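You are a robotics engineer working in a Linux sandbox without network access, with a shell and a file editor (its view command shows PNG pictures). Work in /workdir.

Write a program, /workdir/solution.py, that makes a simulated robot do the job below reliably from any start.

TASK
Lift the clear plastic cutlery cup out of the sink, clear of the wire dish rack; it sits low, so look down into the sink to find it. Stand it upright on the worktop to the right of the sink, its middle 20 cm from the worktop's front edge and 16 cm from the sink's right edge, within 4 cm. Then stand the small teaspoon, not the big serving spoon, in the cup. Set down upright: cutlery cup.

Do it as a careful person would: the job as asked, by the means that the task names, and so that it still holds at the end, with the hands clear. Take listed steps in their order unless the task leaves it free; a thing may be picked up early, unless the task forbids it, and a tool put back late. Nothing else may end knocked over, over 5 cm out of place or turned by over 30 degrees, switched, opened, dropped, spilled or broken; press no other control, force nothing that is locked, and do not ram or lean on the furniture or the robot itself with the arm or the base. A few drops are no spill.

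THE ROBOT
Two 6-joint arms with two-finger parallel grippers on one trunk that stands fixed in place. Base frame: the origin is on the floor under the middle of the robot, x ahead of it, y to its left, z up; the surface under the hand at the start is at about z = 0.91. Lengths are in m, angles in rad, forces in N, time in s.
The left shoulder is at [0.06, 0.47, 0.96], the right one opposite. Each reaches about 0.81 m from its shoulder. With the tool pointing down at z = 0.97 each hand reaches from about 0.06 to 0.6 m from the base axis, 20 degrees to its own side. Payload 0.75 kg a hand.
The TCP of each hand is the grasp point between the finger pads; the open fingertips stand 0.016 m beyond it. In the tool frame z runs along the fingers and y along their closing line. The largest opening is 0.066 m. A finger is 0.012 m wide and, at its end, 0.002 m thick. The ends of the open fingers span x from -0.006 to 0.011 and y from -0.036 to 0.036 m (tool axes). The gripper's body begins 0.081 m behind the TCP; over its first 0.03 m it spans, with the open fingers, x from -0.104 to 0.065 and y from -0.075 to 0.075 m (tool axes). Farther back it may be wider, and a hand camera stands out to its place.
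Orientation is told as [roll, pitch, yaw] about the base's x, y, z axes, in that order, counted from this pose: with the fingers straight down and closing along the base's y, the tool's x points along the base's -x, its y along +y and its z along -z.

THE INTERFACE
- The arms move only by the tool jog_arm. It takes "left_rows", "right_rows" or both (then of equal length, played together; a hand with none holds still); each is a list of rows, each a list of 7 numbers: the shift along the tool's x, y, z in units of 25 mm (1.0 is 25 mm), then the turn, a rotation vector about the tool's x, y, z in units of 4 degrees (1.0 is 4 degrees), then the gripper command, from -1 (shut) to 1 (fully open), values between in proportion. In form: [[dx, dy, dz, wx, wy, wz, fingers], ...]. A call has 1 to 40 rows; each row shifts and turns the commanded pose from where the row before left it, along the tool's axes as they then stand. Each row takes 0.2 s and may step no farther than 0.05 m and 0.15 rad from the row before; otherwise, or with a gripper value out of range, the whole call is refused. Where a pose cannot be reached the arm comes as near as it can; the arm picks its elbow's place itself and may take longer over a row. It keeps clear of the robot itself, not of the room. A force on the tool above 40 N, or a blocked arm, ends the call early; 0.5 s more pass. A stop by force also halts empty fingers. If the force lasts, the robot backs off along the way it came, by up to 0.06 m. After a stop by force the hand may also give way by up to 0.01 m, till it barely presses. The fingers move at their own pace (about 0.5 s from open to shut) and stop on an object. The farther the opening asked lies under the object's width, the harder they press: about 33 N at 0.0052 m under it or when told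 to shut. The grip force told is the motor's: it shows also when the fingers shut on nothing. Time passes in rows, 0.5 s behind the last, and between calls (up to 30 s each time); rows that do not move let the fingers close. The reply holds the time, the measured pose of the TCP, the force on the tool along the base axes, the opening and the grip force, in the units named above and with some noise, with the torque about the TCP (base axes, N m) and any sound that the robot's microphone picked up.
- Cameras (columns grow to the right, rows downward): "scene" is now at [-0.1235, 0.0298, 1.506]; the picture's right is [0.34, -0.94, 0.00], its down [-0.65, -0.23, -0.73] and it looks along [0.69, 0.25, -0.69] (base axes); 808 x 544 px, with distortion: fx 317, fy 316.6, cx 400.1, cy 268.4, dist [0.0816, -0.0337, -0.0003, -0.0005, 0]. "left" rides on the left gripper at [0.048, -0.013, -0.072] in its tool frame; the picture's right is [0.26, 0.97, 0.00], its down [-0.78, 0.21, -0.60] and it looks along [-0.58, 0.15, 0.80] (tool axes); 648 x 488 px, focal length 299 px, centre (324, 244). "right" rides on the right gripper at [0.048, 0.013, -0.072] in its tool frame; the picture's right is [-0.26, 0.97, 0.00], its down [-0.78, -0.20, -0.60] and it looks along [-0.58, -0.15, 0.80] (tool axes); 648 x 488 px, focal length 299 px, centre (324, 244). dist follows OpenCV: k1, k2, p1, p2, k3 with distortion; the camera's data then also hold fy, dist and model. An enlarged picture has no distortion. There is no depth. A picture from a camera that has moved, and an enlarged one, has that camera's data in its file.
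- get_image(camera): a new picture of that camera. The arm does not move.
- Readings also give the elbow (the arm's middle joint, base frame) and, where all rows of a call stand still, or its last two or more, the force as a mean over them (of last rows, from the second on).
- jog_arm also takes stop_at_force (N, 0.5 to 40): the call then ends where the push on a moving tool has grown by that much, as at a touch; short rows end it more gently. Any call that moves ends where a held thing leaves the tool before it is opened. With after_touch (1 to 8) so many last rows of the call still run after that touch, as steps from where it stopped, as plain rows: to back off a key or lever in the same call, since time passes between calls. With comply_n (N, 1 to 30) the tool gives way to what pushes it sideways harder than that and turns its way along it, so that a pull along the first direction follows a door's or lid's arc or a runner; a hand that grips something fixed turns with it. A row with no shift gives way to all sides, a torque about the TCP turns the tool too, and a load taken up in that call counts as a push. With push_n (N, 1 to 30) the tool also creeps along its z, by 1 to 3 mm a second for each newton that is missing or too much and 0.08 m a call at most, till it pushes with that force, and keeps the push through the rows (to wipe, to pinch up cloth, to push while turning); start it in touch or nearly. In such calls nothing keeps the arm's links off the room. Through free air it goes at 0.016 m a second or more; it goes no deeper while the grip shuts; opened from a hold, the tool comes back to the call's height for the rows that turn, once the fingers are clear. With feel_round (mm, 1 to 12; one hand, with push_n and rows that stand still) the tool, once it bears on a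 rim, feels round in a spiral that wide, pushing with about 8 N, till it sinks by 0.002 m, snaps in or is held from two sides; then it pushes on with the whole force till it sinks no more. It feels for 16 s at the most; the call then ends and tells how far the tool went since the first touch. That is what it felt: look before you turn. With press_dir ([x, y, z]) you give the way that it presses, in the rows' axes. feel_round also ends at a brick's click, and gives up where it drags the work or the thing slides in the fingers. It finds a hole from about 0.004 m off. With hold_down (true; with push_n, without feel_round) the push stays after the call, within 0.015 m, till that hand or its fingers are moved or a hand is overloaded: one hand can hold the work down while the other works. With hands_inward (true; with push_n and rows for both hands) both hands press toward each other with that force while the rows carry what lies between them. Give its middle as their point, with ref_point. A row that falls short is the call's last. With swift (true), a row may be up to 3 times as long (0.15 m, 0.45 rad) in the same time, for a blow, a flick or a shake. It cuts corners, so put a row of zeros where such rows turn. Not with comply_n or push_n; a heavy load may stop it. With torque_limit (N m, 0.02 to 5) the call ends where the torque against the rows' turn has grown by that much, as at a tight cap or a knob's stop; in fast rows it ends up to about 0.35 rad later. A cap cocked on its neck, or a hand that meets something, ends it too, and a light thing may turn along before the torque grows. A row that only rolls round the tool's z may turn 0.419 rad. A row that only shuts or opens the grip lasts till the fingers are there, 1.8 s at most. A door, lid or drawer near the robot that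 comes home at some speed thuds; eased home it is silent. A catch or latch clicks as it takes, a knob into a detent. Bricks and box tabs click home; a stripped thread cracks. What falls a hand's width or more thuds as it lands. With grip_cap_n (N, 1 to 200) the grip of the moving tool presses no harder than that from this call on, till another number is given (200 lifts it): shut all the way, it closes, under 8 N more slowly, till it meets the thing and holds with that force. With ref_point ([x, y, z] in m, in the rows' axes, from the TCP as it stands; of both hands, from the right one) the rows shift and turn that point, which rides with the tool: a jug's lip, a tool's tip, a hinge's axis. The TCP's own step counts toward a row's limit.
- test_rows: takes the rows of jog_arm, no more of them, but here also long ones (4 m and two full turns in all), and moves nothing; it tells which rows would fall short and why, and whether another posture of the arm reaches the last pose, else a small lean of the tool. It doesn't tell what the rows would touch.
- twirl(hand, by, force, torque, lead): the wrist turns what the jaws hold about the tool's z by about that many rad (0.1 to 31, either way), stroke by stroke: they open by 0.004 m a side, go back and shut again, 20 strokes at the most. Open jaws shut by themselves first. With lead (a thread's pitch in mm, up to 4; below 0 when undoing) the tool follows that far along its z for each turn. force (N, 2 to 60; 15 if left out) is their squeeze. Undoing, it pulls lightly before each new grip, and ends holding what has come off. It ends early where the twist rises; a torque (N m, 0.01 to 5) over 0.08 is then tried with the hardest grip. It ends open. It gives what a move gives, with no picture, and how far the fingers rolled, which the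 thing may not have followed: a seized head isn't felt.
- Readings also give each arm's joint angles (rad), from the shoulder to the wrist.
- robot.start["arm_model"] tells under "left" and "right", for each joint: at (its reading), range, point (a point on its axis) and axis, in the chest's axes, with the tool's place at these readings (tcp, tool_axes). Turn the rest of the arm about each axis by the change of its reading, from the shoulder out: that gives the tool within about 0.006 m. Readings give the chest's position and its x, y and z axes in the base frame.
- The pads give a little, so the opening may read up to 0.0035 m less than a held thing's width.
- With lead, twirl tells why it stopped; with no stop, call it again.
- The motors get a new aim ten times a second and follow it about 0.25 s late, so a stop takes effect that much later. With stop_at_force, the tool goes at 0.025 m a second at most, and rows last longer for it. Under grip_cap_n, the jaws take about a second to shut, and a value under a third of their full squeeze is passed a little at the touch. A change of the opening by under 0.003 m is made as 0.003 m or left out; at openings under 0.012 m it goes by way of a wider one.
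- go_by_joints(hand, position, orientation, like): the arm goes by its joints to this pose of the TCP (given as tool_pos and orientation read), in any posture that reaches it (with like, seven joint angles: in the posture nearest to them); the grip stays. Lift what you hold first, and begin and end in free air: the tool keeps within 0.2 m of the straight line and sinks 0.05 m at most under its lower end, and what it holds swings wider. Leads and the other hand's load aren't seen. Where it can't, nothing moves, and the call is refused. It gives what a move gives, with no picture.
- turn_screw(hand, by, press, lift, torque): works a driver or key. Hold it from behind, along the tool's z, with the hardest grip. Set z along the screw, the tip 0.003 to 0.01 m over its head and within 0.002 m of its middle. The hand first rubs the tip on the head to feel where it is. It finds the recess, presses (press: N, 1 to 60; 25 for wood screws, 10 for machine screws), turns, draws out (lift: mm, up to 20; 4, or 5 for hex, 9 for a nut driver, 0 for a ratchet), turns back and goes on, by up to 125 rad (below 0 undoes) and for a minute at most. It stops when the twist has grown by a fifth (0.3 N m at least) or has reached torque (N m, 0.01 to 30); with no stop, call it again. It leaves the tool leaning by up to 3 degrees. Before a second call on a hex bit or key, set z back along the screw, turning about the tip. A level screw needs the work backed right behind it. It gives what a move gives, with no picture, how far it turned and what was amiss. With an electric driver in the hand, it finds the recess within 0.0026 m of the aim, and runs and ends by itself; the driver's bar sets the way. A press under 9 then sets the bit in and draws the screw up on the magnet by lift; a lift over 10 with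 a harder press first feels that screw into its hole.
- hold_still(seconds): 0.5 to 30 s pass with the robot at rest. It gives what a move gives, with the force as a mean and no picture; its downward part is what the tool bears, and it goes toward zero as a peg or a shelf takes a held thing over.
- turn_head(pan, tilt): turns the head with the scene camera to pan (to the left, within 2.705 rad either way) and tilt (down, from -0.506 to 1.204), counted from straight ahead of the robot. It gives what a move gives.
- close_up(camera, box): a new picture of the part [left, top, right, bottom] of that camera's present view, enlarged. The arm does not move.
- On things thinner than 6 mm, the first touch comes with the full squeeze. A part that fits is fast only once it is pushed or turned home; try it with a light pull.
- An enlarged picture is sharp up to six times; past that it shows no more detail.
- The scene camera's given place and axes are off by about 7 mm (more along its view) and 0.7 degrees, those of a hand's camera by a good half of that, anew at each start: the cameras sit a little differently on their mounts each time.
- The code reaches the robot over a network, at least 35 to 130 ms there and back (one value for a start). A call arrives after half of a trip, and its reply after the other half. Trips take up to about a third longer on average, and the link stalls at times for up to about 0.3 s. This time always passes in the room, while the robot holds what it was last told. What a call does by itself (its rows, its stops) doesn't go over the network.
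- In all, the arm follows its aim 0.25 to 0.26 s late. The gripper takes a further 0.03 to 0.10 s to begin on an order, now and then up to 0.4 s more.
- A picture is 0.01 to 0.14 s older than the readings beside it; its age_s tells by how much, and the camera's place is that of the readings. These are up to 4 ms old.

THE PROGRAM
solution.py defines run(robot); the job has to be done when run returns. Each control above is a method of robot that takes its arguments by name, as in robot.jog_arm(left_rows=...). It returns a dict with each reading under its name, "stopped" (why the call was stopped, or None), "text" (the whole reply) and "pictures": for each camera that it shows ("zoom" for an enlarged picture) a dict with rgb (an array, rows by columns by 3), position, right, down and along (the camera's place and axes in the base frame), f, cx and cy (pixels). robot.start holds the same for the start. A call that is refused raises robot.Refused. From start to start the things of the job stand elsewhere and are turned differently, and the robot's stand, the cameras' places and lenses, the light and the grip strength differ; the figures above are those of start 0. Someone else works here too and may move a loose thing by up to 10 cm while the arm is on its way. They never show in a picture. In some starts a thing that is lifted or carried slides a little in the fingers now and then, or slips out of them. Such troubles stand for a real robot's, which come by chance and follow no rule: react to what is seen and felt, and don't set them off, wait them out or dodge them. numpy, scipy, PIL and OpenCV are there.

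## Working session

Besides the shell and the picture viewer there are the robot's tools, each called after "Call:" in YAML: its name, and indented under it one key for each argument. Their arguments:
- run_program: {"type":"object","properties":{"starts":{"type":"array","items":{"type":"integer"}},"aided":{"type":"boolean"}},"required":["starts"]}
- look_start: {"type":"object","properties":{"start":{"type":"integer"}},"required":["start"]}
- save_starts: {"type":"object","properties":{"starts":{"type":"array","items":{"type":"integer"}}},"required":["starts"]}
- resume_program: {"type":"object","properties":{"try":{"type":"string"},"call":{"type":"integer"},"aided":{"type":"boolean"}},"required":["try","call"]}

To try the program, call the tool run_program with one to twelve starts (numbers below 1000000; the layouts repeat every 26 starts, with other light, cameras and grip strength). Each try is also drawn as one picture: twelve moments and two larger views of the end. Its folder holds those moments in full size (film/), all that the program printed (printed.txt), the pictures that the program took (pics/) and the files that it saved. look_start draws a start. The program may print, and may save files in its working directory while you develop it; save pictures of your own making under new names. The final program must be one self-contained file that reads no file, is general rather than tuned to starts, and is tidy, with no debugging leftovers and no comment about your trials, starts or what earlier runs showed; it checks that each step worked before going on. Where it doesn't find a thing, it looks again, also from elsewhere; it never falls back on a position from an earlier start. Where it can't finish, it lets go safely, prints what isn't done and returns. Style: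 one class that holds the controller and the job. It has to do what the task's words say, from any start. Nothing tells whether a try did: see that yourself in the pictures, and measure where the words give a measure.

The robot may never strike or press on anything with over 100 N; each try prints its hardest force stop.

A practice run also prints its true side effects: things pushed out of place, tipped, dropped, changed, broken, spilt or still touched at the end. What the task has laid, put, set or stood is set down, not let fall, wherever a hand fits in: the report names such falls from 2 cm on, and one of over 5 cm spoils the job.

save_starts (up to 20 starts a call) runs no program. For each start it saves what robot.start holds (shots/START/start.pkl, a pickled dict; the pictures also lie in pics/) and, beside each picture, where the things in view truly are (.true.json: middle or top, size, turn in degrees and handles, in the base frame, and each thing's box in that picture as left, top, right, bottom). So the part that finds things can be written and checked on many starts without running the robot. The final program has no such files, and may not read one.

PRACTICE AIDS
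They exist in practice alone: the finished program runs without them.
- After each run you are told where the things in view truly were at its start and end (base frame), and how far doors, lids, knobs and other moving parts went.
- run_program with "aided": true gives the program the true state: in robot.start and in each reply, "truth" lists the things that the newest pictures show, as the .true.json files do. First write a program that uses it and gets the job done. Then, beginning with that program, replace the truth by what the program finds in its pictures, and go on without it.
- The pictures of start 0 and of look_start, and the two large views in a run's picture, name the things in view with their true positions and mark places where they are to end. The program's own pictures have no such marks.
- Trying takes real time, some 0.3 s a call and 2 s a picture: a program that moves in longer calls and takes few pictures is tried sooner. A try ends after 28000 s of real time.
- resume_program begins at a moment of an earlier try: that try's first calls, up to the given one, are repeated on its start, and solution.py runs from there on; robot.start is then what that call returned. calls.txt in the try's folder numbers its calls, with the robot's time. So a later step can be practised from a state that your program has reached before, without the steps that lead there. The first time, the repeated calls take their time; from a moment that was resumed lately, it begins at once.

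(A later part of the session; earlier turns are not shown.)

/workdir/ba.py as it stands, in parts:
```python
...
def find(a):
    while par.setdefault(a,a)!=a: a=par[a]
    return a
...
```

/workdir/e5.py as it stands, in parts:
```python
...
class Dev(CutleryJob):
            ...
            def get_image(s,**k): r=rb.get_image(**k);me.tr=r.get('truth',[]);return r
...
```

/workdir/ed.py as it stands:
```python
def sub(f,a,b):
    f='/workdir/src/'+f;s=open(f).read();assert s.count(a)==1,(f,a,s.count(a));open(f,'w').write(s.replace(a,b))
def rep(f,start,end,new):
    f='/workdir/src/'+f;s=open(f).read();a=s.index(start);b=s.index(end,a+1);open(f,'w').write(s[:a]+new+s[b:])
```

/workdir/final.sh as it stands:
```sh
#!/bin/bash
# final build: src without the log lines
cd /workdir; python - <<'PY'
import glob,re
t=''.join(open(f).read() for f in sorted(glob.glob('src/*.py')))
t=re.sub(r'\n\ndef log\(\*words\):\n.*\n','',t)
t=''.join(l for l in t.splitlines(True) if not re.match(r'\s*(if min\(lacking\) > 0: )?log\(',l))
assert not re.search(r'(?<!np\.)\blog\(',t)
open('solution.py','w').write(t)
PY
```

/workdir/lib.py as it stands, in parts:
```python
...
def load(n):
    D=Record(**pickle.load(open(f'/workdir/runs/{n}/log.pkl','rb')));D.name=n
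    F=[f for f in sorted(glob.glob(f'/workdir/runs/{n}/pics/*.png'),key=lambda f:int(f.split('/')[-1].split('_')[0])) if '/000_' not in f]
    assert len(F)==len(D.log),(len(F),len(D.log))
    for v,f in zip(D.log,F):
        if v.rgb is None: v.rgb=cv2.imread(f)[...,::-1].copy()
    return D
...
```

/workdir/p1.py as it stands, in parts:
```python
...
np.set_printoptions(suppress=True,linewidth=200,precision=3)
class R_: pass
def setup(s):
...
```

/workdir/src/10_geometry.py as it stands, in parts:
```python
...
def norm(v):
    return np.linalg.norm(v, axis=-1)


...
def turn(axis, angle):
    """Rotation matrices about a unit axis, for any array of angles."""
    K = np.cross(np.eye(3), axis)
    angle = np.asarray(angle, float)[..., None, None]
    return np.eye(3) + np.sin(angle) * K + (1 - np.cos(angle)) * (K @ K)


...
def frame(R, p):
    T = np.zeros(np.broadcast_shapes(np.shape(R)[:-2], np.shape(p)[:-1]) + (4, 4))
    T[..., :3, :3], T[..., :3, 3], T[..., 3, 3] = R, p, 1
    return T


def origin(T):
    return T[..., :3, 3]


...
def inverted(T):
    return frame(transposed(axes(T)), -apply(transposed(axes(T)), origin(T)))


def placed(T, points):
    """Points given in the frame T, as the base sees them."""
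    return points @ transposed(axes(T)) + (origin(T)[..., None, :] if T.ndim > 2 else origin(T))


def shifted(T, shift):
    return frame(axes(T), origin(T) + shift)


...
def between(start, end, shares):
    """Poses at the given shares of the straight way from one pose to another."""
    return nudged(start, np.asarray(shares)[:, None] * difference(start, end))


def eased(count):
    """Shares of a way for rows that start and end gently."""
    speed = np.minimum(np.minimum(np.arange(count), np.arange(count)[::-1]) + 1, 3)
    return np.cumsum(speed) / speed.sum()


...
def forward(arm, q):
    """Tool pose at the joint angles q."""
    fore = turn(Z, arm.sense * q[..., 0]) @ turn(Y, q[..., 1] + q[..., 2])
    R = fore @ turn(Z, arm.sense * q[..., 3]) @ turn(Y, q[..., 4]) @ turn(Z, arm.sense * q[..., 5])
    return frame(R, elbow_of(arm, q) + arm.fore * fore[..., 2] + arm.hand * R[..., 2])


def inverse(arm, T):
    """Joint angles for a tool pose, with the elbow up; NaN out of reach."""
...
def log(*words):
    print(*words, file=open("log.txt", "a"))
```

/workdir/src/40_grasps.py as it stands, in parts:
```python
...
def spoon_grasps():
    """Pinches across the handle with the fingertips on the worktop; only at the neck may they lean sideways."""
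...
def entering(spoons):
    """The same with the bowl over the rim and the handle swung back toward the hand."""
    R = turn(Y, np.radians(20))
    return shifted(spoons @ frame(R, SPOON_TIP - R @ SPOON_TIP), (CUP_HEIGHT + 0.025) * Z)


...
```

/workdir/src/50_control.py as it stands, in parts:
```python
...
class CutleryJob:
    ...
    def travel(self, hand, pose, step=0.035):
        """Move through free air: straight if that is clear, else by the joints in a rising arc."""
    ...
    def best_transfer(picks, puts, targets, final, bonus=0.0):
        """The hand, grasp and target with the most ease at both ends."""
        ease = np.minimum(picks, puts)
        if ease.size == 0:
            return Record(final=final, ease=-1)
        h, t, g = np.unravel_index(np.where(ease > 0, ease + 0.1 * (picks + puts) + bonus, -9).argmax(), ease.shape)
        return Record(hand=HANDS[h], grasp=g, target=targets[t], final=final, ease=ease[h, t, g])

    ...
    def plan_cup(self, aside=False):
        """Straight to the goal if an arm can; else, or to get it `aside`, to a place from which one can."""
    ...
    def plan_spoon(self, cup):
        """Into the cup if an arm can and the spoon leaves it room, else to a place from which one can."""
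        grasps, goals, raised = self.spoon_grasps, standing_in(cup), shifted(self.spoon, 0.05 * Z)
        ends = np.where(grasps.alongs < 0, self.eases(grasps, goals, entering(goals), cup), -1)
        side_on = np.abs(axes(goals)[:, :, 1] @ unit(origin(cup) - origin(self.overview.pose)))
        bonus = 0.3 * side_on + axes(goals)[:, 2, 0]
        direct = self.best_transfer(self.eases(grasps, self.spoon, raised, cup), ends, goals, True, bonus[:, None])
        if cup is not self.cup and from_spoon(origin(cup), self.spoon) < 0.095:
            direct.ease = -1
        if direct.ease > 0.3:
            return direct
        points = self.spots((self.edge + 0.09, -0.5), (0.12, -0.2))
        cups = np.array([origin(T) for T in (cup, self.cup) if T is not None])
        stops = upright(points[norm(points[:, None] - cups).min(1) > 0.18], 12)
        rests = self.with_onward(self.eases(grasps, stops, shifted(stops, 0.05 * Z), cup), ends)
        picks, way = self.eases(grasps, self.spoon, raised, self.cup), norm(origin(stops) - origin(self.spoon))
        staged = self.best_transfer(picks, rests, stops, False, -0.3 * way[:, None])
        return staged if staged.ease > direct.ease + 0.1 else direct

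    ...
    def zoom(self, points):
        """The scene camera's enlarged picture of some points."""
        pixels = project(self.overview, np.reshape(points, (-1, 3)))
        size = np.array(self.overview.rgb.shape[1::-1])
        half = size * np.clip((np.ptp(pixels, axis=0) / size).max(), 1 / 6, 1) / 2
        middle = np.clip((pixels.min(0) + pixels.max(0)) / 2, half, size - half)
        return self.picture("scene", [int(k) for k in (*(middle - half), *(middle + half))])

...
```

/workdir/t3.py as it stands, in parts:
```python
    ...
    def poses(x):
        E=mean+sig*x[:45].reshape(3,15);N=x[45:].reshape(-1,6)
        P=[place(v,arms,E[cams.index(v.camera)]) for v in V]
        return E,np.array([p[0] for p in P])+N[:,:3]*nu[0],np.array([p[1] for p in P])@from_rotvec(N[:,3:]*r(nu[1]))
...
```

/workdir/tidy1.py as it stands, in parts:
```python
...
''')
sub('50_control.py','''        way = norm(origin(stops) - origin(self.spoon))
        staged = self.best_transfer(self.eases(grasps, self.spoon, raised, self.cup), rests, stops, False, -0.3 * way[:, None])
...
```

```bash
cd /workdir && sed -i 's/\*j.AREA/*WORK_AREA/;s/^class R_: pass/class R_: Refused=KeyError/' p1.py && cat > p3.py <<'EOF'
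from p1 import *
def path_of(j,p,final):
    g=j.spoon_grasps.poses[p.grasp];h=p.hand
    q0=inverse(j.arms[h],shifted(j.spoon,.05*Z)@g);j.joints=lambda hh:q0
    j.held=Record(hand=h,shape=j.spoon_shape,grasp=g,home=j.spoon)
    out=[];j.follow=lambda hh,path:out.append(path) or True
    j.travel(h,(entering(p.target) if final else shifted(p.target,.045*Z))@g,step=.025)
    j.held=None;del j.joints
    if not out: return 'NOPATH'
    S=forward(j.arms[h],np.array([q0,*out[0]]))@inverted(g)
    m=placed(inverted(j.sink),origin(S));e=m[:,0]-j.edge
    sink=np.hypot(np.maximum(-m[:,0],0),np.maximum(-m[:,1],0))
    straight=norm(origin(forward(j.arms[h],out[0]))-origin(between(forward(j.arms[h],q0),forward(j.arms[h],out[0][-1]),eased(len(out[0]))))).max()<.002
    return '%s n%d %s edge %.0f min %.0f sink %.0f min %.0f z %s tilt %s'%(h[0],len(S),'S' if straight else 'J',e[0]*100,e.min()*100,sink[0]*100,sink.min()*100,(m[::max(1,len(S)//5),2]*100).round().astype(int),np.degrees(np.arcsin(-S[::max(1,len(S)//5),2,0])).round().astype(int))
for s in range(26):
    j,st=setup(s);o=[]
    p=j.plan_spoon(frame(np.eye(3),j.goal))
    if not p.final: o.append('SP '+path_of(j,p,False).split(' z ')[0]);j.spoon=p.target
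    for k in range(3):
        p=j.plan_cup();j.cup=p.target
        if norm(origin(j.cup)-j.goal)<1e-3: break
    p=j.plan_spoon(j.cup);o.append('IN '+path_of(j,p,p.final))
    print(s,' | '.join(o))
EOF
python p3.py
```

```text
0 SP r n32 S edge 11 min 9 sink 22 min 22 | IN r n28 J edge 9 min 9 sink 32 min 15 z [ 5  8 12 16 21 21] tilt [ 0  9 25 45 65 85]
1 SP r n11 S edge 30 min 18 sink 16 min 16 | IN r n34 J edge 18 min 18 sink 35 min 15 z [ 5 10 15 18 20 21] tilt [ 0 -4  3 22 48 79]
2 SP r n16 J edge 26 min 21 sink 18 min 18 | IN r n27 J edge 21 min 19 sink 35 min 15 z [ 5 11 15 18 21 21] tilt [ 0  4 19 41 65 86]
3 SP r n27 S edge 7 min 7 sink 22 min 22 | IN l n31 J edge 9 min 9 sink 32 min 17 z [ 5 17 22 25 26 21] tilt [ 0  4 21 42 66 85]
4 SP r n28 S edge 13 min 9 sink 19 min 19 | IN r n28 J edge 9 min 9 sink 32 min 15 z [ 5  8 12 16 21 21] tilt [ 0  9 25 45 65 85]
5 IN l n33 J edge 8 min 8 sink 24 min 15 z [ 5 17 25 28 30 22] tilt [ 0 -1 12 33 54 83]
6 SP r n29 S edge 20 min 18 sink 22 min 22 | IN r n28 J edge 18 min 18 sink 35 min 15 z [ 5 10 14 16 21 21] tilt [ 0  2 16 37 59 84]
7 SP r n29 J edge 18 min 15 sink 41 min 40 | IN r n31 J edge 15 min 15 sink 41 min 16 z [ 5 11 17 21 23 21] tilt [  0 -15 -23   1  45  77]
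8 IN r n35 J edge 9 min 9 sink 37 min 15 z [ 5 11 16 19 21] tilt [ 0 -5  5 30 63]
9 SP r n6 S edge 17 min 9 sink 34 min 32 | IN l n35 J edge 9 min 9 sink 32 min 17 z [ 5 12 16 19 21] tilt [ 0 -1 13 38 67]
10 SP r n16 S edge 16 min 9 sink 38 min 35 | IN l n34 J edge 9 min 9 sink 35 min 17 z [ 5 10 15 17 20 21] tilt [ 0 -1 10 30 53 80]
11 IN r n27 J edge 17 min 17 sink 41 min 15 z [ 5 10 15 18 22 21] tilt [ 0  7 24 45 67 85]
12 SP r n27 S edge 20 min 20 sink 39 min 38 | IN r n28 J edge 21 min 19 sink 38 min 15 z [ 5 10 14 17 22 21] tilt [ 0  3 18 38 60 84]
13 SP r n14 S edge 19 min 18 sink 25 min 25 | IN r n28 J edge 18 min 17 sink 35 min 15 z [ 5 10 14 17 21 21] tilt [ 0  5 20 40 61 85]
14 IN r n34 J edge 5 min 5 sink 42 min 16 z [ 5 10 14 18 21 21] tilt [ 0 -6  2 23 49 76]
15 SP r n7 S edge 21 min 21 sink 25 min 25 | IN r n34 J edge 21 min 20 sink 35 min 15 z [ 5 10 15 18 21 21] tilt [ 0 -4 -1 17 43 77]
16 IN r n41 J edge 10 min 10 sink 28 min 15 z [ 5 23 33 37 35 21] tilt [  0 -19 -15   9  45  85]
17 IN r n36 J edge 15 min 15 sink 47 min 16 z [ 5 11 16 20 22 21] tilt [  0 -14 -11  15  52  77]
18 SP r n15 S edge 20 min 12 sink 29 min 29 | IN r n32 J edge 12 min 12 sink 35 min 16 z [ 5 14 21 26 27 21] tilt [  0 -17 -26  -4  37  77]
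19 IN r n36 J edge 11 min 11 sink 49 min 15 z [ 5 10 16 20 23 21] tilt [ 0 10  3  8 44 85]
20 IN r n36 J edge 12 min 12 sink 33 min 16 z [ 5 14 21 25 26 21] tilt [  0 -16 -12  14  51  77]
21 IN r n33 J edge 12 min 12 sink 46 min 16 z [ 5 11 16 19 22 21] tilt [ 0 -5  4 25 52 83]
22 IN r n28 J edge 19 min 13 sink 31 min 16 z [ 5 10 16 20 25 22] tilt [ 0  9 24 42 60 77]
23 SP r n18 S edge 17 min 12 sink 19 min 19 | IN r n32 J edge 12 min 12 sink 35 min 16 z [ 5 14 21 26 27 21] tilt [  0 -17 -26  -4  37  77]
24 SP r n22 S edge 19 min 18 sink 36 min 35 | IN r n28 J edge 18 min 17 sink 35 min 15 z [ 5 10 14 17 21 21] tilt [ 0  5 20 40 61 85]
25 IN r n22 J edge 8 min 8 sink 42 min 15 z [ 5  8 11 15 21 21] tilt [ 0 20 43 63 81 86]
```

```bash
cd /workdir && cat > p4.py <<'EOF'
from p1 import *
for s in range(26):
    j,st=setup(s)
    p=j.plan_spoon(frame(np.eye(3),j.goal))
    if p.final: continue
    j.spoon=p.target;j.cup=frame(turn(Z,.8),j.goal);q=j.plan_spoon(j.cup)
    print(s,'%s%.2f e%.0f y%.0f>%s%.2f%s'%(p.hand[0],p.ease,100*(origin(p.target)-st)[0]-25,100*(origin(p.target)-st)[1],q.hand[0],q.ease,'' if q.final else '!'),end=' | ')
print()
EOF
python p4.py; python - <<'EOF'
from ed import *
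sub('50_control.py','''        staged = self.best_transfer(picks, rests, stops, False, -0.3 * way[:, None])
''','''        footing = np.minimum(placed(inverted(self.sink), origin(stops))[:, 0] - self.edge, 0.18)
        staged = self.best_transfer(picks, rests, stops, False, (2 * footing - 0.3 * way)[:, None])
''')
EOF
python p4.py
```

```text
0 r0.75 e9 y-24>r0.75 | 1 r0.50 e18 y-27>r0.75 | 2 r0.71 e21 y-27>r0.75 | 3 r0.75 e9 y-24>l0.75 | 4 r0.75 e9 y-24>r0.75 | 6 r0.75 e18 y-27>r0.75 | 7 r0.50 e15 y-34>r0.50 | 9 r0.75 e9 y-24>l0.75 | 10 r0.66 e9 y-27>l0.75 | 12 r0.75 e21 y-30>r0.75 | 13 r0.75 e18 y-27>r0.75 | 15 r0.67 e21 y-27>r0.70 | 18 r0.50 e12 y-27>r0.50 | 23 r0.50 e12 y-27>r0.50 | 24 r0.75 e18 y-27>r0.75 | 
0 r0.75 e18 y-27>r0.75 | 1 r0.50 e18 y-27>r0.75 | 2 r0.71 e21 y-27>r0.75 | 3 r0.75 e15 y-27>l0.75 | 4 r0.75 e18 y-27>r0.75 | 6 r0.75 e18 y-27>r0.75 | 7 r0.50 e18 y-36>r0.50 | 9 r0.75 e9 y-24>l0.75 | 10 r0.66 e9 y-27>l0.75 | 12 r0.75 e21 y-30>r0.75 | 13 r0.75 e18 y-27>r0.75 | 15 r0.67 e21 y-27>r0.70 | 18 r0.50 e18 y-27>r0.50 | 23 r0.50 e18 y-40>r0.50 | 24 r0.75 e18 y-27>r0.75 | 
```

```bash
cd /workdir && ./final.sh && python -c "import solution" && cp solution.py old/final2.py; diff old/final1.py old/final2.py
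```

```text
949c949,950
<         staged = self.best_transfer(picks, rests, stops, False, -0.3 * way[:, None])
---
>         footing = np.minimum(placed(inverted(self.sink), origin(stops))[:, 0] - self.edge, 0.18)
>         staged = self.best_transfer(picks, rests, stops, False, (2 * footing - 0.3 * way)[:, None])
```

Call:
run_program:
  starts: [272,273,274,275,276,277,278,279,280,281,282,283]

```text
start 272: the program ran to its end; ended at 264 s after 188 calls; force stops 0; side effects: none; picture: runs/016_start272/film.png
truly, at the start (base frame, m): cutlery cup middle [0.468, 0.162, 0.709], turned -95.0 degrees; right worktop top [0.58, -0.63, 0.91], turned -90.0 degrees; teaspoon middle [0.451, -0.317, 0.917], turned -143.0 degrees; dishwasher power button middle [0.292, -0.205, 0.771], slid to -0.0 (shut 0.0, open 0.002); dishwasher program dial middle [0.283, -0.265, 0.777], turned to 0.0 degrees (shut 0.0, open 240.0); green mug middle [0.601, -0.246, 0.955], turned -120.0 degrees
truly, at the end (base frame, m): cutlery cup middle [0.456, -0.095, 0.964], turned -40.0 degrees; right worktop top [0.58, -0.63, 0.91], turned -90.0 degrees; teaspoon middle [0.446, -0.048, 0.978], turned -79.0 degrees; dishwasher start button middle [0.292, -0.545, 0.771], slid to -0.0 (shut 0.0, open 0.002); side plate middle [0.65, -0.65, 0.92], turned -90.0 degrees; cream bowl middle [0.64, -0.41, 0.932], turned -90.0 degrees
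truly, parts that move: dishwasher power button slides from 0 (shut) to 2 (open) mm: -0 at the start, -0 to -0 on the way, -0 at the end; dishwasher program dial turns from 0 (shut) to 240 (open) degrees: 0 at the start, 0 to 0 on the way, 0 at the end; dishwasher start button slides from 0 (shut) to 2 (open) mm: -0 at the start, -0 to -0 on the way, -0 at the end; disposer button slides from 0 (shut) to 5 (open) mm: -0 at the start, -0 to -0 on the way, -0 at the end; tap lever turns from 0 (shut) to 30 (open) degrees: -0 at the start, -0 to -0 on the way, -0 at the end; right sink cupboard door turns from 0 (shut) to 108 (open) degrees: 0 at the start, 0 to 0 on the way, 0 at the end
Done: the cutlery cup stands in its place with the teaspoon in it.

start 273: the program ran to its end; ended at 315 s after 210 calls; force stops 0; side effects: none; picture: runs/016_start273/film.png
truly, at the start (base frame, m): cutlery cup middle [0.468, 0.162, 0.709], turned -95.0 degrees; right worktop top [0.58, -0.63, 0.91], turned -90.0 degrees; teaspoon middle [0.435, -0.175, 0.917], turned -65.0 degrees; cutlery cup top [0.471, 0.169, 0.66], turned -90.0 degrees; dishwasher power button middle [0.292, -0.205, 0.771], slid to -0.0 (shut 0.0, open 0.002); dishwasher program dial middle [0.283, -0.265, 0.777], turned to 0.0 degrees (shut 0.0, open 240.0); green mug middle [0.601, -0.246, 0.955], turned -120.0 degrees
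truly, at the end (base frame, m): cutlery cup middle [0.461, -0.098, 0.964], turned -41.0 degrees; right worktop top [0.58, -0.63, 0.91], turned -90.0 degrees; teaspoon middle [0.453, -0.053, 0.977], turned -80.0 degrees; cutlery cup top [0.457, -0.091, 0.914], turned -36.0 degrees; dishwasher start button middle [0.292, -0.545, 0.771], slid to -0.0 (shut 0.0, open 0.002); side plate middle [0.65, -0.65, 0.92], turned -90.0 degrees
truly, parts that move: dishwasher power button slides from 0 (shut) to 2 (open) mm: -0 at the start, -0 to -0 on the way, -0 at the end; dishwasher program dial turns from 0 (shut) to 240 (open) degrees: 0 at the start, 0 to 0 on the way, 0 at the end; dishwasher start button slides from 0 (shut) to 2 (open) mm: -0 at the start, -0 to -0 on the way, -0 at the end; disposer button slides from 0 (shut) to 5 (open) mm: -0 at the start, -0 to -0 on the way, -0 at the end; tap lever turns from 0 (shut) to 30 (open) degrees: -0 at the start, -0 to -0 on the way, -0 at the end; temperature collar turns from 0 (shut) to 90 (open) degrees: -0 at the start, -0 to -0 on the way, -0 at the end; right sink cupboard door turns from 0 (shut) to 108 (open) degrees: 0 at the start, 0 to 0 on the way, 0 at the end
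Setback: the fingers missed the teaspoon
Done: the cutlery cup stands in its place with the teaspoon in it.

start 274: the program ran to its end; ended at 196 s after 134 calls; force stops 0; side effects: none; picture: runs/016_start274/film.png
truly, at the start (base frame, m): cutlery cup middle [0.468, 0.362, 0.709], turned -95.0 degrees; right worktop top [0.58, -0.43, 0.91], turned -90.0 degrees; teaspoon middle [0.3, -0.143, 0.917], turned 63.0 degrees; cutlery cup top [0.471, 0.369, 0.66], turned -90.0 degrees; dishwasher start button middle [0.292, -0.345, 0.771], slid to -0.0 (shut 0.0, open 0.002); serving spoon middle [0.37, -0.758, 0.916], turned -90.0 degrees; dish brush middle [0.546, 0.423, 0.722], turned -89.0 degrees; side plate middle [0.65, -0.45, 0.92], turned -90.0 degrees; wire dish rack middle [0.593, 0.473, 0.705], turned -89.0 degrees
truly, at the end (base frame, m): cutlery cup middle [0.45, 0.101, 0.964], turned -79.0 degrees; right worktop top [0.58, -0.43, 0.91], turned -90.0 degrees; teaspoon middle [0.454, 0.144, 0.981], turned -95.0 degrees; cutlery cup top [0.45, 0.109, 0.914], turned -74.0 degrees; serving spoon middle [0.37, -0.758, 0.916], turned -90.0 degrees; dishwasher start button middle [0.292, -0.345, 0.771], slid to -0.0 (shut 0.0, open 0.002)
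truly, parts that move: dishwasher start button slides from 0 (shut) to 2 (open) mm: -0 at the start, -0 to -0 on the way, -0 at the end; dishwasher program dial turns from 0 (shut) to 240 (open) degrees: 0 at the start, 0 to 0 on the way, 0 at the end; dishwasher power button slides from 0 (shut) to 2 (open) mm: -0 at the start, -0 to -0 on the way, -0 at the end; disposer button slides from 0 (shut) to 5 (open) mm: -0 at the start, -0 to -0 on the way, -0 at the end; tap lever turns from 0 (shut) to 30 (open) degrees: -0 at the start, -0 to -0 on the way, -0 at the end; right sink cupboard door turns from 0 (shut) to 108 (open) degrees: 0 at the start, 0 to 0 on the way, 0 at the end
Setback: the fingers missed the teaspoon
Done: the cutlery cup stands in its place with the teaspoon in it.

start 275: the program ran to its end; ended at 266 s after 184 calls; force stops 0; side effects: none; picture: runs/016_start275/film.png
truly, at the start (base frame, m): cutlery cup middle [0.518, 0.212, 0.709], turned -95.0 degrees; right worktop top [0.63, -0.58, 0.91], turned -90.0 degrees; teaspoon middle [0.508, -0.123, 0.917], turned 105.0 degrees; dishwasher power button middle [0.342, -0.155, 0.771], slid to -0.0 (shut 0.0, open 0.002); dishwasher program dial middle [0.333, -0.215, 0.777], turned to 0.0 degrees (shut 0.0, open 240.0); green mug middle [0.651, -0.196, 0.955], turned -120.0 degrees
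truly, at the end (base frame, m): cutlery cup middle [0.506, -0.052, 0.964], turned -28.0 degrees; right worktop top [0.63, -0.58, 0.91], turned -90.0 degrees; teaspoon middle [0.489, -0.008, 0.978], turned -60.0 degrees; cutlery cup top [0.5, -0.047, 0.914], turned -24.0 degrees; dishwasher start button middle [0.342, -0.495, 0.771], slid to -0.0 (shut 0.0, open 0.002)
truly, parts that move: dishwasher power button slides from 0 (shut) to 2 (open) mm: -0 at the start, -0 to -0 on the way, -0 at the end; dishwasher program dial turns from 0 (shut) to 240 (open) degrees: 0 at the start, 0 to 0 on the way, 0 at the end; dishwasher start button slides from 0 (shut) to 2 (open) mm: -0 at the start, -0 to -0 on the way, -0 at the end; disposer button slides from 0 (shut) to 5 (open) mm: -0 at the start, -0 to -0 on the way, -0 at the end; tap lever turns from 0 (shut) to 30 (open) degrees: -0 at the start, -0 to -0 on the way, -0 at the end; right sink cupboard door turns from 0 (shut) to 108 (open) degrees: 0 at the start, 0 to 0 on the way, 0 at the end
Done: the cutlery cup stands in its place with the teaspoon in it.

start 276: the program ran to its end; ended at 216 s after 141 calls; force stops 0; side effects: none; picture: runs/016_start276/film.png
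truly, at the start (base frame, m): cutlery cup middle [0.468, 0.212, 0.709], turned -95.0 degrees; teaspoon middle [0.35, -0.157, 0.917], turned 81.0 degrees; dishwasher power button middle [0.292, -0.155, 0.771], slid to -0.0 (shut 0.0, open 0.002); dishwasher program dial middle [0.283, -0.215, 0.777], turned to 0.0 degrees (shut 0.0, open 240.0); green mug middle [0.601, -0.196, 0.955], turned -120.0 degrees
truly, at the end (base frame, m): cutlery cup middle [0.443, -0.041, 0.964], turned -32.0 degrees; right worktop top [0.58, -0.58, 0.91], turned -90.0 degrees; teaspoon middle [0.424, 0.004, 0.978], turned -82.0 degrees; cutlery cup top [0.437, -0.035, 0.914], turned -27.0 degrees; dishwasher start button middle [0.292, -0.495, 0.771], slid to -0.0 (shut 0.0, open 0.002); side plate middle [0.65, -0.6, 0.92], turned -90.0 degrees
truly, parts that move: dishwasher power button slides from 0 (shut) to 2 (open) mm: -0 at the start, -0 to -0 on the way, -0 at the end; dishwasher program dial turns from 0 (shut) to 240 (open) degrees: 0 at the start, 0 to 0 on the way, 0 at the end; dishwasher start button slides from 0 (shut) to 2 (open) mm: -0 at the start, -0 to -0 on the way, -0 at the end; disposer button slides from 0 (shut) to 5 (open) mm: -0 at the start, -0 to -0 on the way, -0 at the end; tap lever turns from 0 (shut) to 30 (open) degrees: -0 at the start, -0 to -0 on the way, -0 at the end; temperature collar turns from 0 (shut) to 90 (open) degrees: -0 at the start, -0 to -0 on the way, -0 at the end; right sink cupboard door turns from 0 (shut) to 108 (open) degrees: 0 at the start, 0 to 0 on the way, 0 at the end
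Setback: the cutlery cup is no longer where it was
Setback: the teaspoon did not get to its place
Done: the cutlery cup stands in its place with the teaspoon in it.

start 277: the program ran to its end; ended at 259 s after 158 calls; force stops 0; side effects: none; picture: runs/016_start277/film.png
truly, at the start (base frame, m): cutlery cup middle [0.568, 0.262, 0.709], turned -95.0 degrees; right worktop top [0.68, -0.53, 0.91], turned -90.0 degrees; teaspoon middle [0.497, -0.291, 0.917], turned 72.0 degrees; dishwasher power button middle [0.392, -0.105, 0.771], slid to -0.0 (shut 0.0, open 0.002); dishwasher program dial middle [0.383, -0.165, 0.777], turned to 0.0 degrees (shut 0.0, open 240.0); green mug middle [0.701, -0.146, 0.955], turned -120.0 degrees
truly, at the end (base frame, m): cutlery cup middle [0.559, 0.004, 0.964], turned -20.0 degrees; right worktop top [0.68, -0.53, 0.91], turned -90.0 degrees; teaspoon middle [0.56, 0.038, 0.981], turned -109.0 degrees; dishwasher start button middle [0.392, -0.445, 0.771], slid to -0.0 (shut 0.0, open 0.002); serving spoon middle [0.47, -0.858, 0.916], turned -90.0 degrees
truly, parts that move: dishwasher power button slides from 0 (shut) to 2 (open) mm: -0 at the start, -0 to -0 on the way, -0 at the end; dishwasher program dial turns from 0 (shut) to 240 (open) degrees: 0 at the start, 0 to 0 on the way, 0 at the end; dishwasher start button slides from 0 (shut) to 2 (open) mm: -0 at the start, -0 to -0 on the way, -0 at the end; disposer button slides from 0 (shut) to 5 (open) mm: -0 at the start, -0 to -0 on the way, -0 at the end; right sink cupboard door turns from 0 (shut) to 108 (open) degrees: 0 at the start, 0 to 0 on the way, 0 at the end; tap lever turns from 0 (shut) to 30 (open) degrees: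 -0 at the start, -0 to -0 on the way, -0 at the end
Setback: the cutlery cup is no longer where it was
Done: the cutlery cup stands in its place with the teaspoon in it.

start 278: the program ran to its end; ended at 309 s after 212 calls; force stops 0; side effects: none; picture: runs/016_start278/film.png
truly, at the start (base frame, m): cutlery cup middle [0.568, 0.262, 0.709], turned -95.0 degrees; right worktop top [0.68, -0.53, 0.91], turned -90.0 degrees; teaspoon middle [0.55, -0.114, 0.917], turned -171.0 degrees; dishwasher power button middle [0.392, -0.105, 0.771], slid to -0.0 (shut 0.0, open 0.002); dishwasher program dial middle [0.383, -0.165, 0.777], turned to 0.0 degrees (shut 0.0, open 240.0)
truly, at the end (base frame, m): cutlery cup middle [0.561, 0.008, 0.964], turned -20.0 degrees; right worktop top [0.68, -0.53, 0.91], turned -90.0 degrees; teaspoon middle [0.559, 0.043, 0.981], turned -113.0 degrees; dishwasher start button middle [0.392, -0.445, 0.771], slid to -0.0 (shut 0.0, open 0.002); serving spoon middle [0.47, -0.858, 0.916], turned -90.0 degrees
truly, parts that move: dishwasher power button slides from 0 (shut) to 2 (open) mm: -0 at the start, -0 to -0 on the way, -0 at the end; dishwasher program dial turns from 0 (shut) to 240 (open) degrees: 0 at the start, 0 to 0 on the way, 0 at the end; dishwasher start button slides from 0 (shut) to 2 (open) mm: -0 at the start, -0 to -0 on the way, -0 at the end; disposer button slides from 0 (shut) to 5 (open) mm: -0 at the start, -0 to -0 on the way, -0 at the end; tap lever turns from 0 (shut) to 30 (open) degrees: -0 at the start, -0 to -0 on the way, -0 at the end; right sink cupboard door turns from 0 (shut) to 108 (open) degrees: 0 at the start, 0 to 0 on the way, 0 at the end
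Setback: the fingers missed the teaspoon
Done: the cutlery cup stands in its place with the teaspoon in it.

start 279: the program ran to its end; ended at 296 s after 180 calls; force stops 0; side effects: none; picture: runs/016_start279/film.png
truly, at the start (base frame, m): cutlery cup middle [0.468, 0.262, 0.709], turned -95.0 degrees; teaspoon middle [0.357, -0.316, 0.917], turned 175.0 degrees; dishwasher power button middle [0.292, -0.105, 0.771], slid to -0.0 (shut 0.0, open 0.002); dishwasher program dial middle [0.283, -0.165, 0.777], turned to 0.0 degrees (shut 0.0, open 240.0); green mug middle [0.601, -0.146, 0.955], turned -120.0 degrees
truly, at the end (base frame, m): cutlery cup middle [0.45, 0.006, 0.964], turned -100.0 degrees; right worktop top [0.58, -0.53, 0.91], turned -90.0 degrees; teaspoon middle [0.483, 0.035, 0.977], turned -141.0 degrees; dishwasher start button middle [0.292, -0.445, 0.771], slid to -0.0 (shut 0.0, open 0.002); serving spoon middle [0.37, -0.858, 0.916], turned -90.0 degrees; side plate middle [0.65, -0.55, 0.92], turned -90.0 degrees
truly, parts that move: dishwasher power button slides from 0 (shut) to 2 (open) mm: -0 at the start, -0 to -0 on the way, -0 at the end; dishwasher program dial turns from 0 (shut) to 240 (open) degrees: 0 at the start, 0 to 0 on the way, 0 at the end; dishwasher start button slides from 0 (shut) to 2 (open) mm: -0 at the start, -0 to -0 on the way, -0 at the end; disposer button slides from 0 (shut) to 5 (open) mm: -0 at the start, -0 to -0 on the way, -0 at the end; tap lever turns from 0 (shut) to 30 (open) degrees: -0 at the start, -0 to -0 on the way, -0 at the end; temperature collar turns from 0 (shut) to 90 (open) degrees: -0 at the start, -0 to -0 on the way, -0 at the end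; right sink cupboard door turns from 0 (shut) to 108 (open) degrees: 0 at the start, 0 to 0 on the way, 0 at the end
Setback: the cutlery cup is no longer where it was
Setback: the teaspoon did not get to its place
Done: the cutlery cup stands in its place with the teaspoon in it.

start 280: the program ran to its end; ended at 215 s after 143 calls; force stops 0; side effects: none; picture: runs/016_start280/film.png
truly, at the start (base frame, m): cutlery cup middle [0.568, 0.262, 0.709], turned -95.0 degrees; teaspoon middle [0.474, -0.157, 0.917], turned 78.0 degrees; dishwasher power button middle [0.392, -0.105, 0.771], slid to -0.0 (shut 0.0, open 0.002); dishwasher program dial middle [0.383, -0.165, 0.777], turned to 0.0 degrees (shut 0.0, open 240.0); green mug middle [0.701, -0.146, 0.955], turned -120.0 degrees
truly, at the end (base frame, m): cutlery cup middle [0.569, 0.004, 0.964], turned -27.0 degrees; right worktop top [0.68, -0.53, 0.91], turned -90.0 degrees; teaspoon middle [0.573, 0.035, 0.98], turned -117.0 degrees; cutlery cup top [0.563, 0.01, 0.914], turned -23.0 degrees; dishwasher start button middle [0.392, -0.445, 0.771], slid to -0.0 (shut 0.0, open 0.002); serving spoon middle [0.47, -0.858, 0.916], turned -90.0 degrees
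truly, parts that move: dishwasher power button slides from 0 (shut) to 2 (open) mm: -0 at the start, -0 to -0 on the way, -0 at the end; dishwasher program dial turns from 0 (shut) to 240 (open) degrees: 0 at the start, 0 to 0 on the way, 0 at the end; dishwasher start button slides from 0 (shut) to 2 (open) mm: -0 at the start, -0 to -0 on the way, -0 at the end; disposer button slides from 0 (shut) to 5 (open) mm: -0 at the start, -0 to -0 on the way, -0 at the end; tap lever turns from 0 (shut) to 30 (open) degrees: -0 at the start, -0 to -0 on the way, -0 at the end; right sink cupboard door turns from 0 (shut) to 108 (open) degrees: 0 at the start, 0 to 0 on the way, 0 at the end
Done: the cutlery cup stands in its place with the teaspoon in it.

start 281: the program ran to its end; ended at 233 s after 153 calls; force stops 0; side effects: none; picture: runs/016_start281/film.png
truly, at the start (base frame, m): cutlery cup middle [0.518, 0.212, 0.709], turned -95.0 degrees; teaspoon middle [0.424, -0.339, 0.917], turned 33.0 degrees; dishwasher power button middle [0.342, -0.155, 0.771], slid to -0.0 (shut 0.0, open 0.002); dishwasher program dial middle [0.333, -0.215, 0.777], turned to 0.0 degrees (shut 0.0, open 240.0); green mug middle [0.651, -0.196, 0.955], turned -120.0 degrees
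truly, at the end (base frame, m): cutlery cup middle [0.509, -0.044, 0.964], turned -31.0 degrees; right worktop top [0.63, -0.58, 0.91], turned -90.0 degrees; teaspoon middle [0.491, 0.003, 0.978], turned -70.0 degrees; dishwasher start button middle [0.342, -0.495, 0.771], slid to -0.0 (shut 0.0, open 0.002)
truly, parts that move: dishwasher power button slides from 0 (shut) to 2 (open) mm: -0 at the start, -0 to -0 on the way, -0 at the end; dishwasher program dial turns from 0 (shut) to 240 (open) degrees: 0 at the start, 0 to 0 on the way, 0 at the end; dishwasher start button slides from 0 (shut) to 2 (open) mm: -0 at the start, -0 to -0 on the way, -0 at the end; disposer button slides from 0 (shut) to 5 (open) mm: -0 at the start, -0 to -0 on the way, -0 at the end; tap lever turns from 0 (shut) to 30 (open) degrees: -0 at the start, -0 to -0 on the way, -0 at the end; right sink cupboard door turns from 0 (shut) to 108 (open) degrees: 0 at the start, 0 to 0 on the way, 0 at the end; temperature collar turns from 0 (shut) to 90 (open) degrees: -0 at the start, -0 to -0 on the way, -0 at the end
Setback: the cutlery cup is no longer where it was
Done: the cutlery cup stands in its place with the teaspoon in it.

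start 282: the program ran to its end; ended at 219 s after 148 calls; force stops 0; side effects: none; picture: runs/016_start282/film.png
truly, at the start (base frame, m): cutlery cup middle [0.568, 0.262, 0.709], turned -95.0 degrees; right worktop top [0.68, -0.53, 0.91], turned -90.0 degrees; teaspoon middle [0.537, -0.138, 0.917], turned -15.0 degrees; dishwasher power button middle [0.392, -0.105, 0.771], slid to -0.0 (shut 0.0, open 0.002); dishwasher program dial middle [0.383, -0.165, 0.777], turned to 0.0 degrees (shut 0.0, open 240.0)
truly, at the end (base frame, m): cutlery cup middle [0.55, 0.012, 0.964], turned -106.0 degrees; right worktop top [0.68, -0.53, 0.91], turned -90.0 degrees; teaspoon middle [0.592, 0.044, 0.979], turned -158.0 degrees; cutlery cup top [0.554, 0.019, 0.914], turned -101.0 degrees; dishwasher start button middle [0.392, -0.445, 0.771], slid to -0.0 (shut 0.0, open 0.002); serving spoon middle [0.47, -0.858, 0.916], turned -90.0 degrees
truly, parts that move: dishwasher power button slides from 0 (shut) to 2 (open) mm: -0 at the start, -0 to -0 on the way, -0 at the end; dishwasher program dial turns from 0 (shut) to 240 (open) degrees: 0 at the start, 0 to 0 on the way, 0 at the end; dishwasher start button slides from 0 (shut) to 2 (open) mm: -0 at the start, -0 to -0 on the way, -0 at the end; disposer button slides from 0 (shut) to 5 (open) mm: -0 at the start, -0 to -0 on the way, -0 at the end; tap lever turns from 0 (shut) to 30 (open) degrees: -0 at the start, -0 to -0 on the way, -0 at the end; right sink cupboard door turns from 0 (shut) to 108 (open) degrees: 0 at the start, 0 to 0 on the way, 0 at the end
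Done: the cutlery cup stands in its place with the teaspoon in it.

start 283: the program ran to its end; ended at 264 s after 188 calls; force stops 0; side effects: none; picture: runs/016_start283/film.png
truly, at the start (base frame, m): cutlery cup middle [0.568, 0.262, 0.709], turned -95.0 degrees; right worktop top [0.68, -0.53, 0.91], turned -90.0 degrees; teaspoon middle [0.521, -0.019, 0.917], turned -151.0 degrees; dishwasher start button middle [0.392, -0.445, 0.771], slid to -0.0 (shut 0.0, open 0.002)
truly, at the end (base frame, m): cutlery cup middle [0.56, 0.006, 0.964], turned -29.0 degrees; right worktop top [0.68, -0.53, 0.91], turned -90.0 degrees; teaspoon middle [0.565, 0.038, 0.98], turned -112.0 degrees; dishwasher start button middle [0.392, -0.445, 0.771], slid to -0.0 (shut 0.0, open 0.002); serving spoon middle [0.47, -0.858, 0.916], turned -90.0 degrees
truly, parts that move: dishwasher start button slides from 0 (shut) to 2 (open) mm: -0 at the start, -0 to -0 on the way, -0 at the end; dishwasher program dial turns from 0 (shut) to 240 (open) degrees: 0 at the start, 0 to 0 on the way, 0 at the end; dishwasher power button slides from 0 (shut) to 2 (open) mm: -0 at the start, -0 to -0 on the way, -0 at the end; disposer button slides from 0 (shut) to 5 (open) mm: -0 at the start, -0 to -0 on the way, -0 at the end; tap lever turns from 0 (shut) to 30 (open) degrees: -0 at the start, -0 to -0 on the way, -0 at the end; right sink cupboard door turns from 0 (shut) to 108 (open) degrees: 0 at the start, 0 to 0 on the way, 0 at the end
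Done: the cutlery cup stands in its place with the teaspoon in it.
```

```bash
cd /workdir; ls runs/016_start282/film | tr '\n' ' '; python - <<'EOF'
import glob,json
for f in sorted(glob.glob('shots/*/pics/*.true.json')):
    for t in json.load(open(f))['things']:
        if t['name']=='cutlery cup top': print(f,t);break
    else: continue
    print([t for t in json.load(open(f))['things'] if t['name'] in('cutlery cup','teaspoon')]);break
EOF
python - <<'EOF'
import cv2,numpy as np,glob
r=[]
for s in (282,281,279,276,274,273):
    f=sorted(glob.glob(f'/workdir/runs/016_start{s}/pics/*zoom.png'))[-1]
    im=cv2.imread(f)[:,170:640].copy();cv2.putText(im,str(s),(4,16),0,.5,(0,0,255),1);r.append(im)
cv2.imwrite('/workdir/v.png',np.vstack([np.hstack(r[:3]),np.hstack(r[3:])]))
EOF
```

```text
00_0s.png 01_13s.png 02_34s.png 03_46s.png 04_64s.png 05_83s.png 06_100s.png 07_123s.png 08_146s.png 09_163s.png 10_193s.png 11_219s.png 
```

View /workdir/v.png

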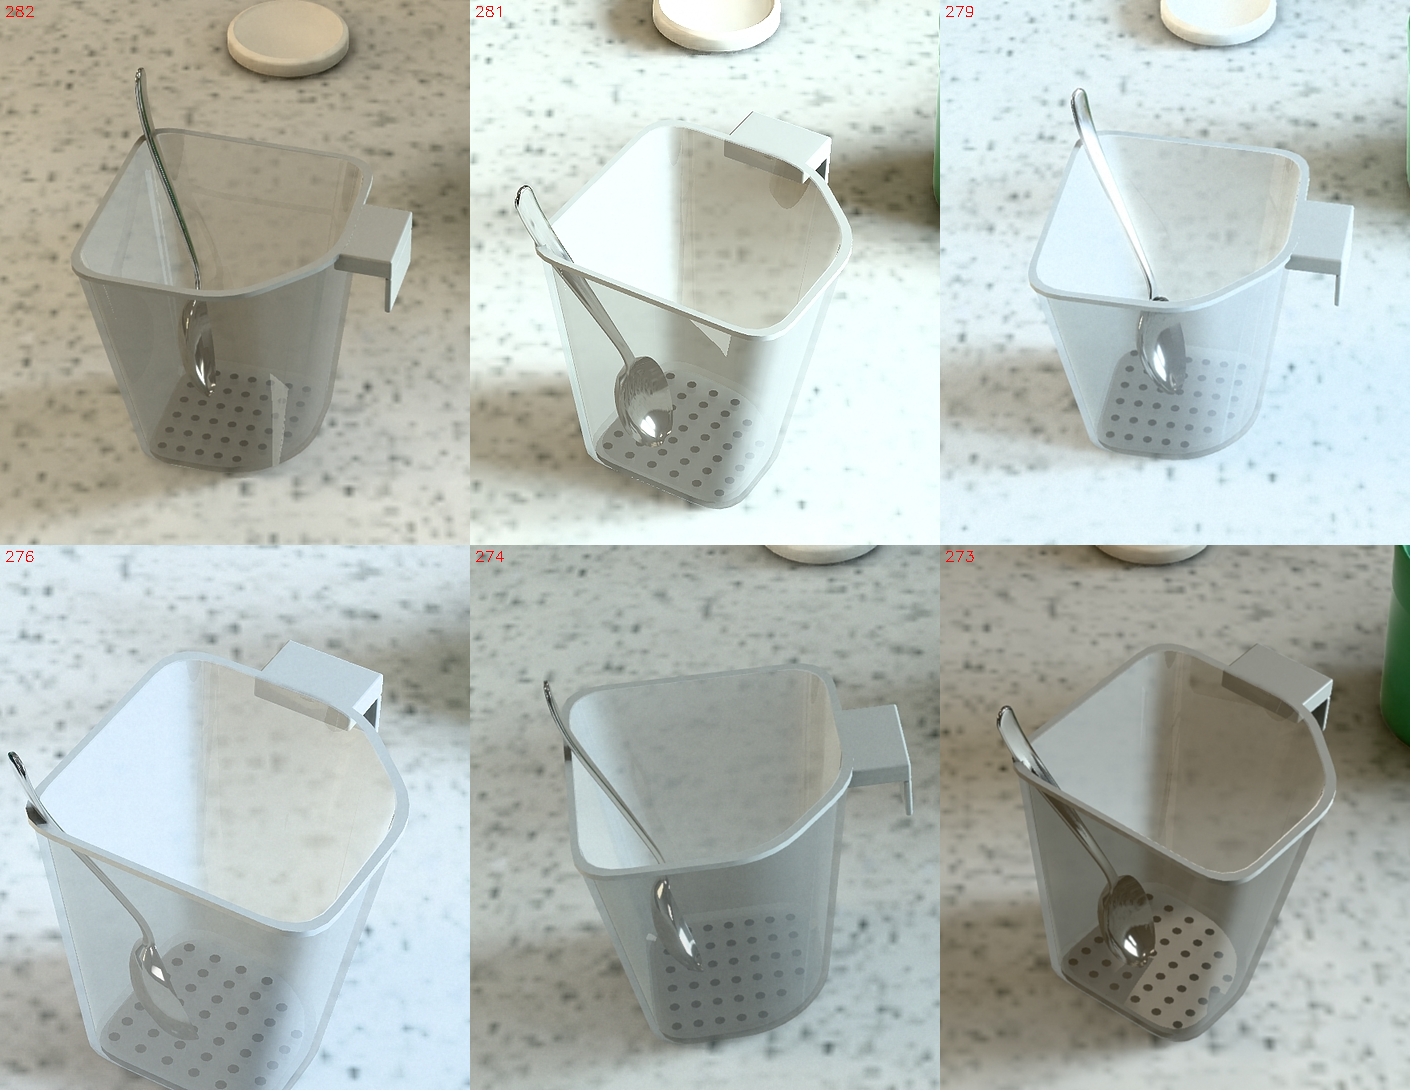

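```bash
cd /workdir && python - <<'EOF'
import glob,pickle
from types import SimpleNamespace
seen=0
for f in sorted(glob.glob('runs/00[78]*/log.pkl')):
    try: D=pickle.load(open(f,'rb'))
    except Exception as e: continue
    for v in D['log'][::-1]:
        T={t['name']:t for t in getattr(v,'truth',[]) or []}
        if 'cutlery cup top' in T and 'teaspoon' in T:
            for k in ('cutlery cup top','cutlery cup','teaspoon'): print({a:b for a,b in T.get(k,{}).items() if a!='box'})
            seen+=1;break
    if seen>=2: break
import numpy as np
# cup middle, yaw, spoon middle
R=[(.456,-.095,-40,.446,-.048,.978),(.461,-.098,-41,.453,-.053,.977),(.45,.101,-79,.454,.144,.981),(.506,-.052,-28,.489,-.008,.978),(.443,-.041,-32,.424,.004,.978),(.559,.004,-20,.56,.038,.981),(.561,.008,-20,.559,.043,.981),(.45,.006,-100,.483,.035,.977),(.569,.004,-27,.573,.035,.98),(.509,-.044,-31,.491,.003,.978),(.55,.012,-106,.592,.044,.979),(.56,.006,-29,.565,.038,.98),
(.456,-.094,-40,.447,-.047,.978),(.46,-.093,-40,.449,-.05,.976),(.495,-.121,129,.497,-.102,.98),(.453,.105,-80,.45,.089,.979),(.46,-.089,-11,.459,-.055,.981),(.458,.013,-7,.45,-.016,.98),(.457,-.177,90,.46,-.159,.98),(.549,-.003,-20,.544,.029,.979)]
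for cx,cy,a,sx,sy,sz in R:
    a=np.radians(a+95);c,s=np.cos(a),np.sin(a);M=np.array([[c,-s],[s,c]])
    top=np.array([cx,cy])+M@[.003,.007];d=M.T@(np.array([sx,sy])-top)
    print((d*1e3).round().astype(int),round(np.hypot(*d)*1e3),end=' | ')
EOF
```

```text
[30 28] 41 | [29 26] 39 | [13 33] 36 | [31 26] 40 | [28 30] 42 | [30  1] 30 | [30  4] 31 | [27 25] 37 | [27  1] 27 | [31 30] 43 | [32 32] 46 | [28  1] 28 | [30 27] 41 | [26 27] 37 | [-18 -19] 26 | [-10 -22] 24 | [31 -2] 31 | [-32   0] 32 | [ -8 -25] 26 | [27  6] 27 | 
```

```bash
cd /workdir && grep -l "cutlery cup top" -r shots start0 looks 2>/dev/null | head -3; grep -rh -A12 '"name": "cutlery cup top"' shots 2>/dev/null | tr -d ' \n' | cut -c1-500; echo; python - <<'EOF'
import glob,pickle,json
for f in sorted(glob.glob('/workdir/runs/00*/*.pkl')):
    try: D=pickle.load(open(f,'rb'))
    except Exception as e: print(f,type(e));continue
    s=repr(D);i=s.find('cutlery cup top')
    if i>=0: print(f,s[i-20:i+420]);break
for f in sorted(glob.glob('/workdir/shots/*/pics/*.true.json'))[:6]:
    for t in json.load(open(f))['things']:
        if t['name'] in('cutlery cup','right worktop top'): print(t);break
    else: continue
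    break
EOF
```

```text
{'name': 'cutlery cup', 'centre': [0.468, 0.162, 0.709], 'size': [0.115, 0.097, 0.108], 'yaw': -95.0, 'tilt': 0, 'foot_top_z': [0.655, 0.764], 'box': [272, 195, 349, 239]}
```

```bash
cd /workdir && cat > solution.py <<'EOF'
def run(robot):
    r = robot.get_image(camera="scene")
    for t in r["truth"]:
        if "cutlery" in t["name"] or "teaspoon" in t["name"]:
            print(t)
EOF
```

```text
(no output)
```

Call:
resume_program:
  try: "runs/016_start282"
  call: 147
  aided: true

```text
start 282: the program ran to its end; ended at 219 s after 1 calls; force stops 0; side effects: none; picture: runs/017_start282/film.png
truly, at the start (base frame, m): cutlery cup middle [0.568, 0.262, 0.709], turned -95.0 degrees; right worktop top [0.68, -0.53, 0.91], turned -90.0 degrees; teaspoon middle [0.537, -0.138, 0.917], turned -15.0 degrees; dishwasher power button middle [0.392, -0.105, 0.771], slid to -0.0 (shut 0.0, open 0.002); dishwasher program dial middle [0.383, -0.165, 0.777], turned to 0.0 degrees (shut 0.0, open 240.0)
truly, at the end (base frame, m): cutlery cup middle [0.55, 0.012, 0.964], turned -106.0 degrees; right worktop top [0.68, -0.53, 0.91], turned -90.0 degrees; teaspoon middle [0.592, 0.044, 0.979], turned -158.0 degrees; cutlery cup top [0.554, 0.019, 0.914], turned -101.0 degrees; dishwasher start button middle [0.392, -0.445, 0.771], slid to -0.0 (shut 0.0, open 0.002); serving spoon middle [0.47, -0.858, 0.916], turned -90.0 degrees
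truly, parts that move: dishwasher power button slides from 0 (shut) to 2 (open) mm: -0 at the start, -0 to -0 on the way, -0 at the end; dishwasher program dial turns from 0 (shut) to 240 (open) degrees: 0 at the start, 0 to 0 on the way, 0 at the end; dishwasher start button slides from 0 (shut) to 2 (open) mm: -0 at the start, -0 to -0 on the way, -0 at the end; disposer button slides from 0 (shut) to 5 (open) mm: -0 at the start, -0 to -0 on the way, -0 at the end; tap lever turns from 0 (shut) to 30 (open) degrees: -0 at the start, -0 to -0 on the way, -0 at the end; right sink cupboard door turns from 0 (shut) to 108 (open) degrees: 0 at the start, 0 to 0 on the way, 0 at the end
{'name': 'cutlery cup', 'centre': [0.55, 0.012, 0.964], 'size': [0.115, 0.097, 0.108], 'yaw': -106.0, 'tilt': 0, 'foot_top_z': [0.91, 1.018]}
{'name': 'teaspoon', 'centre': [0.592, 0.044, 0.979], 'size': [0.14, 0.029, 0.014], 'yaw': -158.0, 'tilt': 78, 'foot_top_z': [0.908, 1.05], 'handles': [[0.597, 0.046, 0.998]]}
{'name': 'cutlery cup', 'top': [0.554, 0.019, 0.914], 'size': [0.06, 0.06], 'yaw': -101.0}
```

```bash
cd /workdir && ./final.sh && cmp solution.py old/final2.py && echo restored
```

```text
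restored
```

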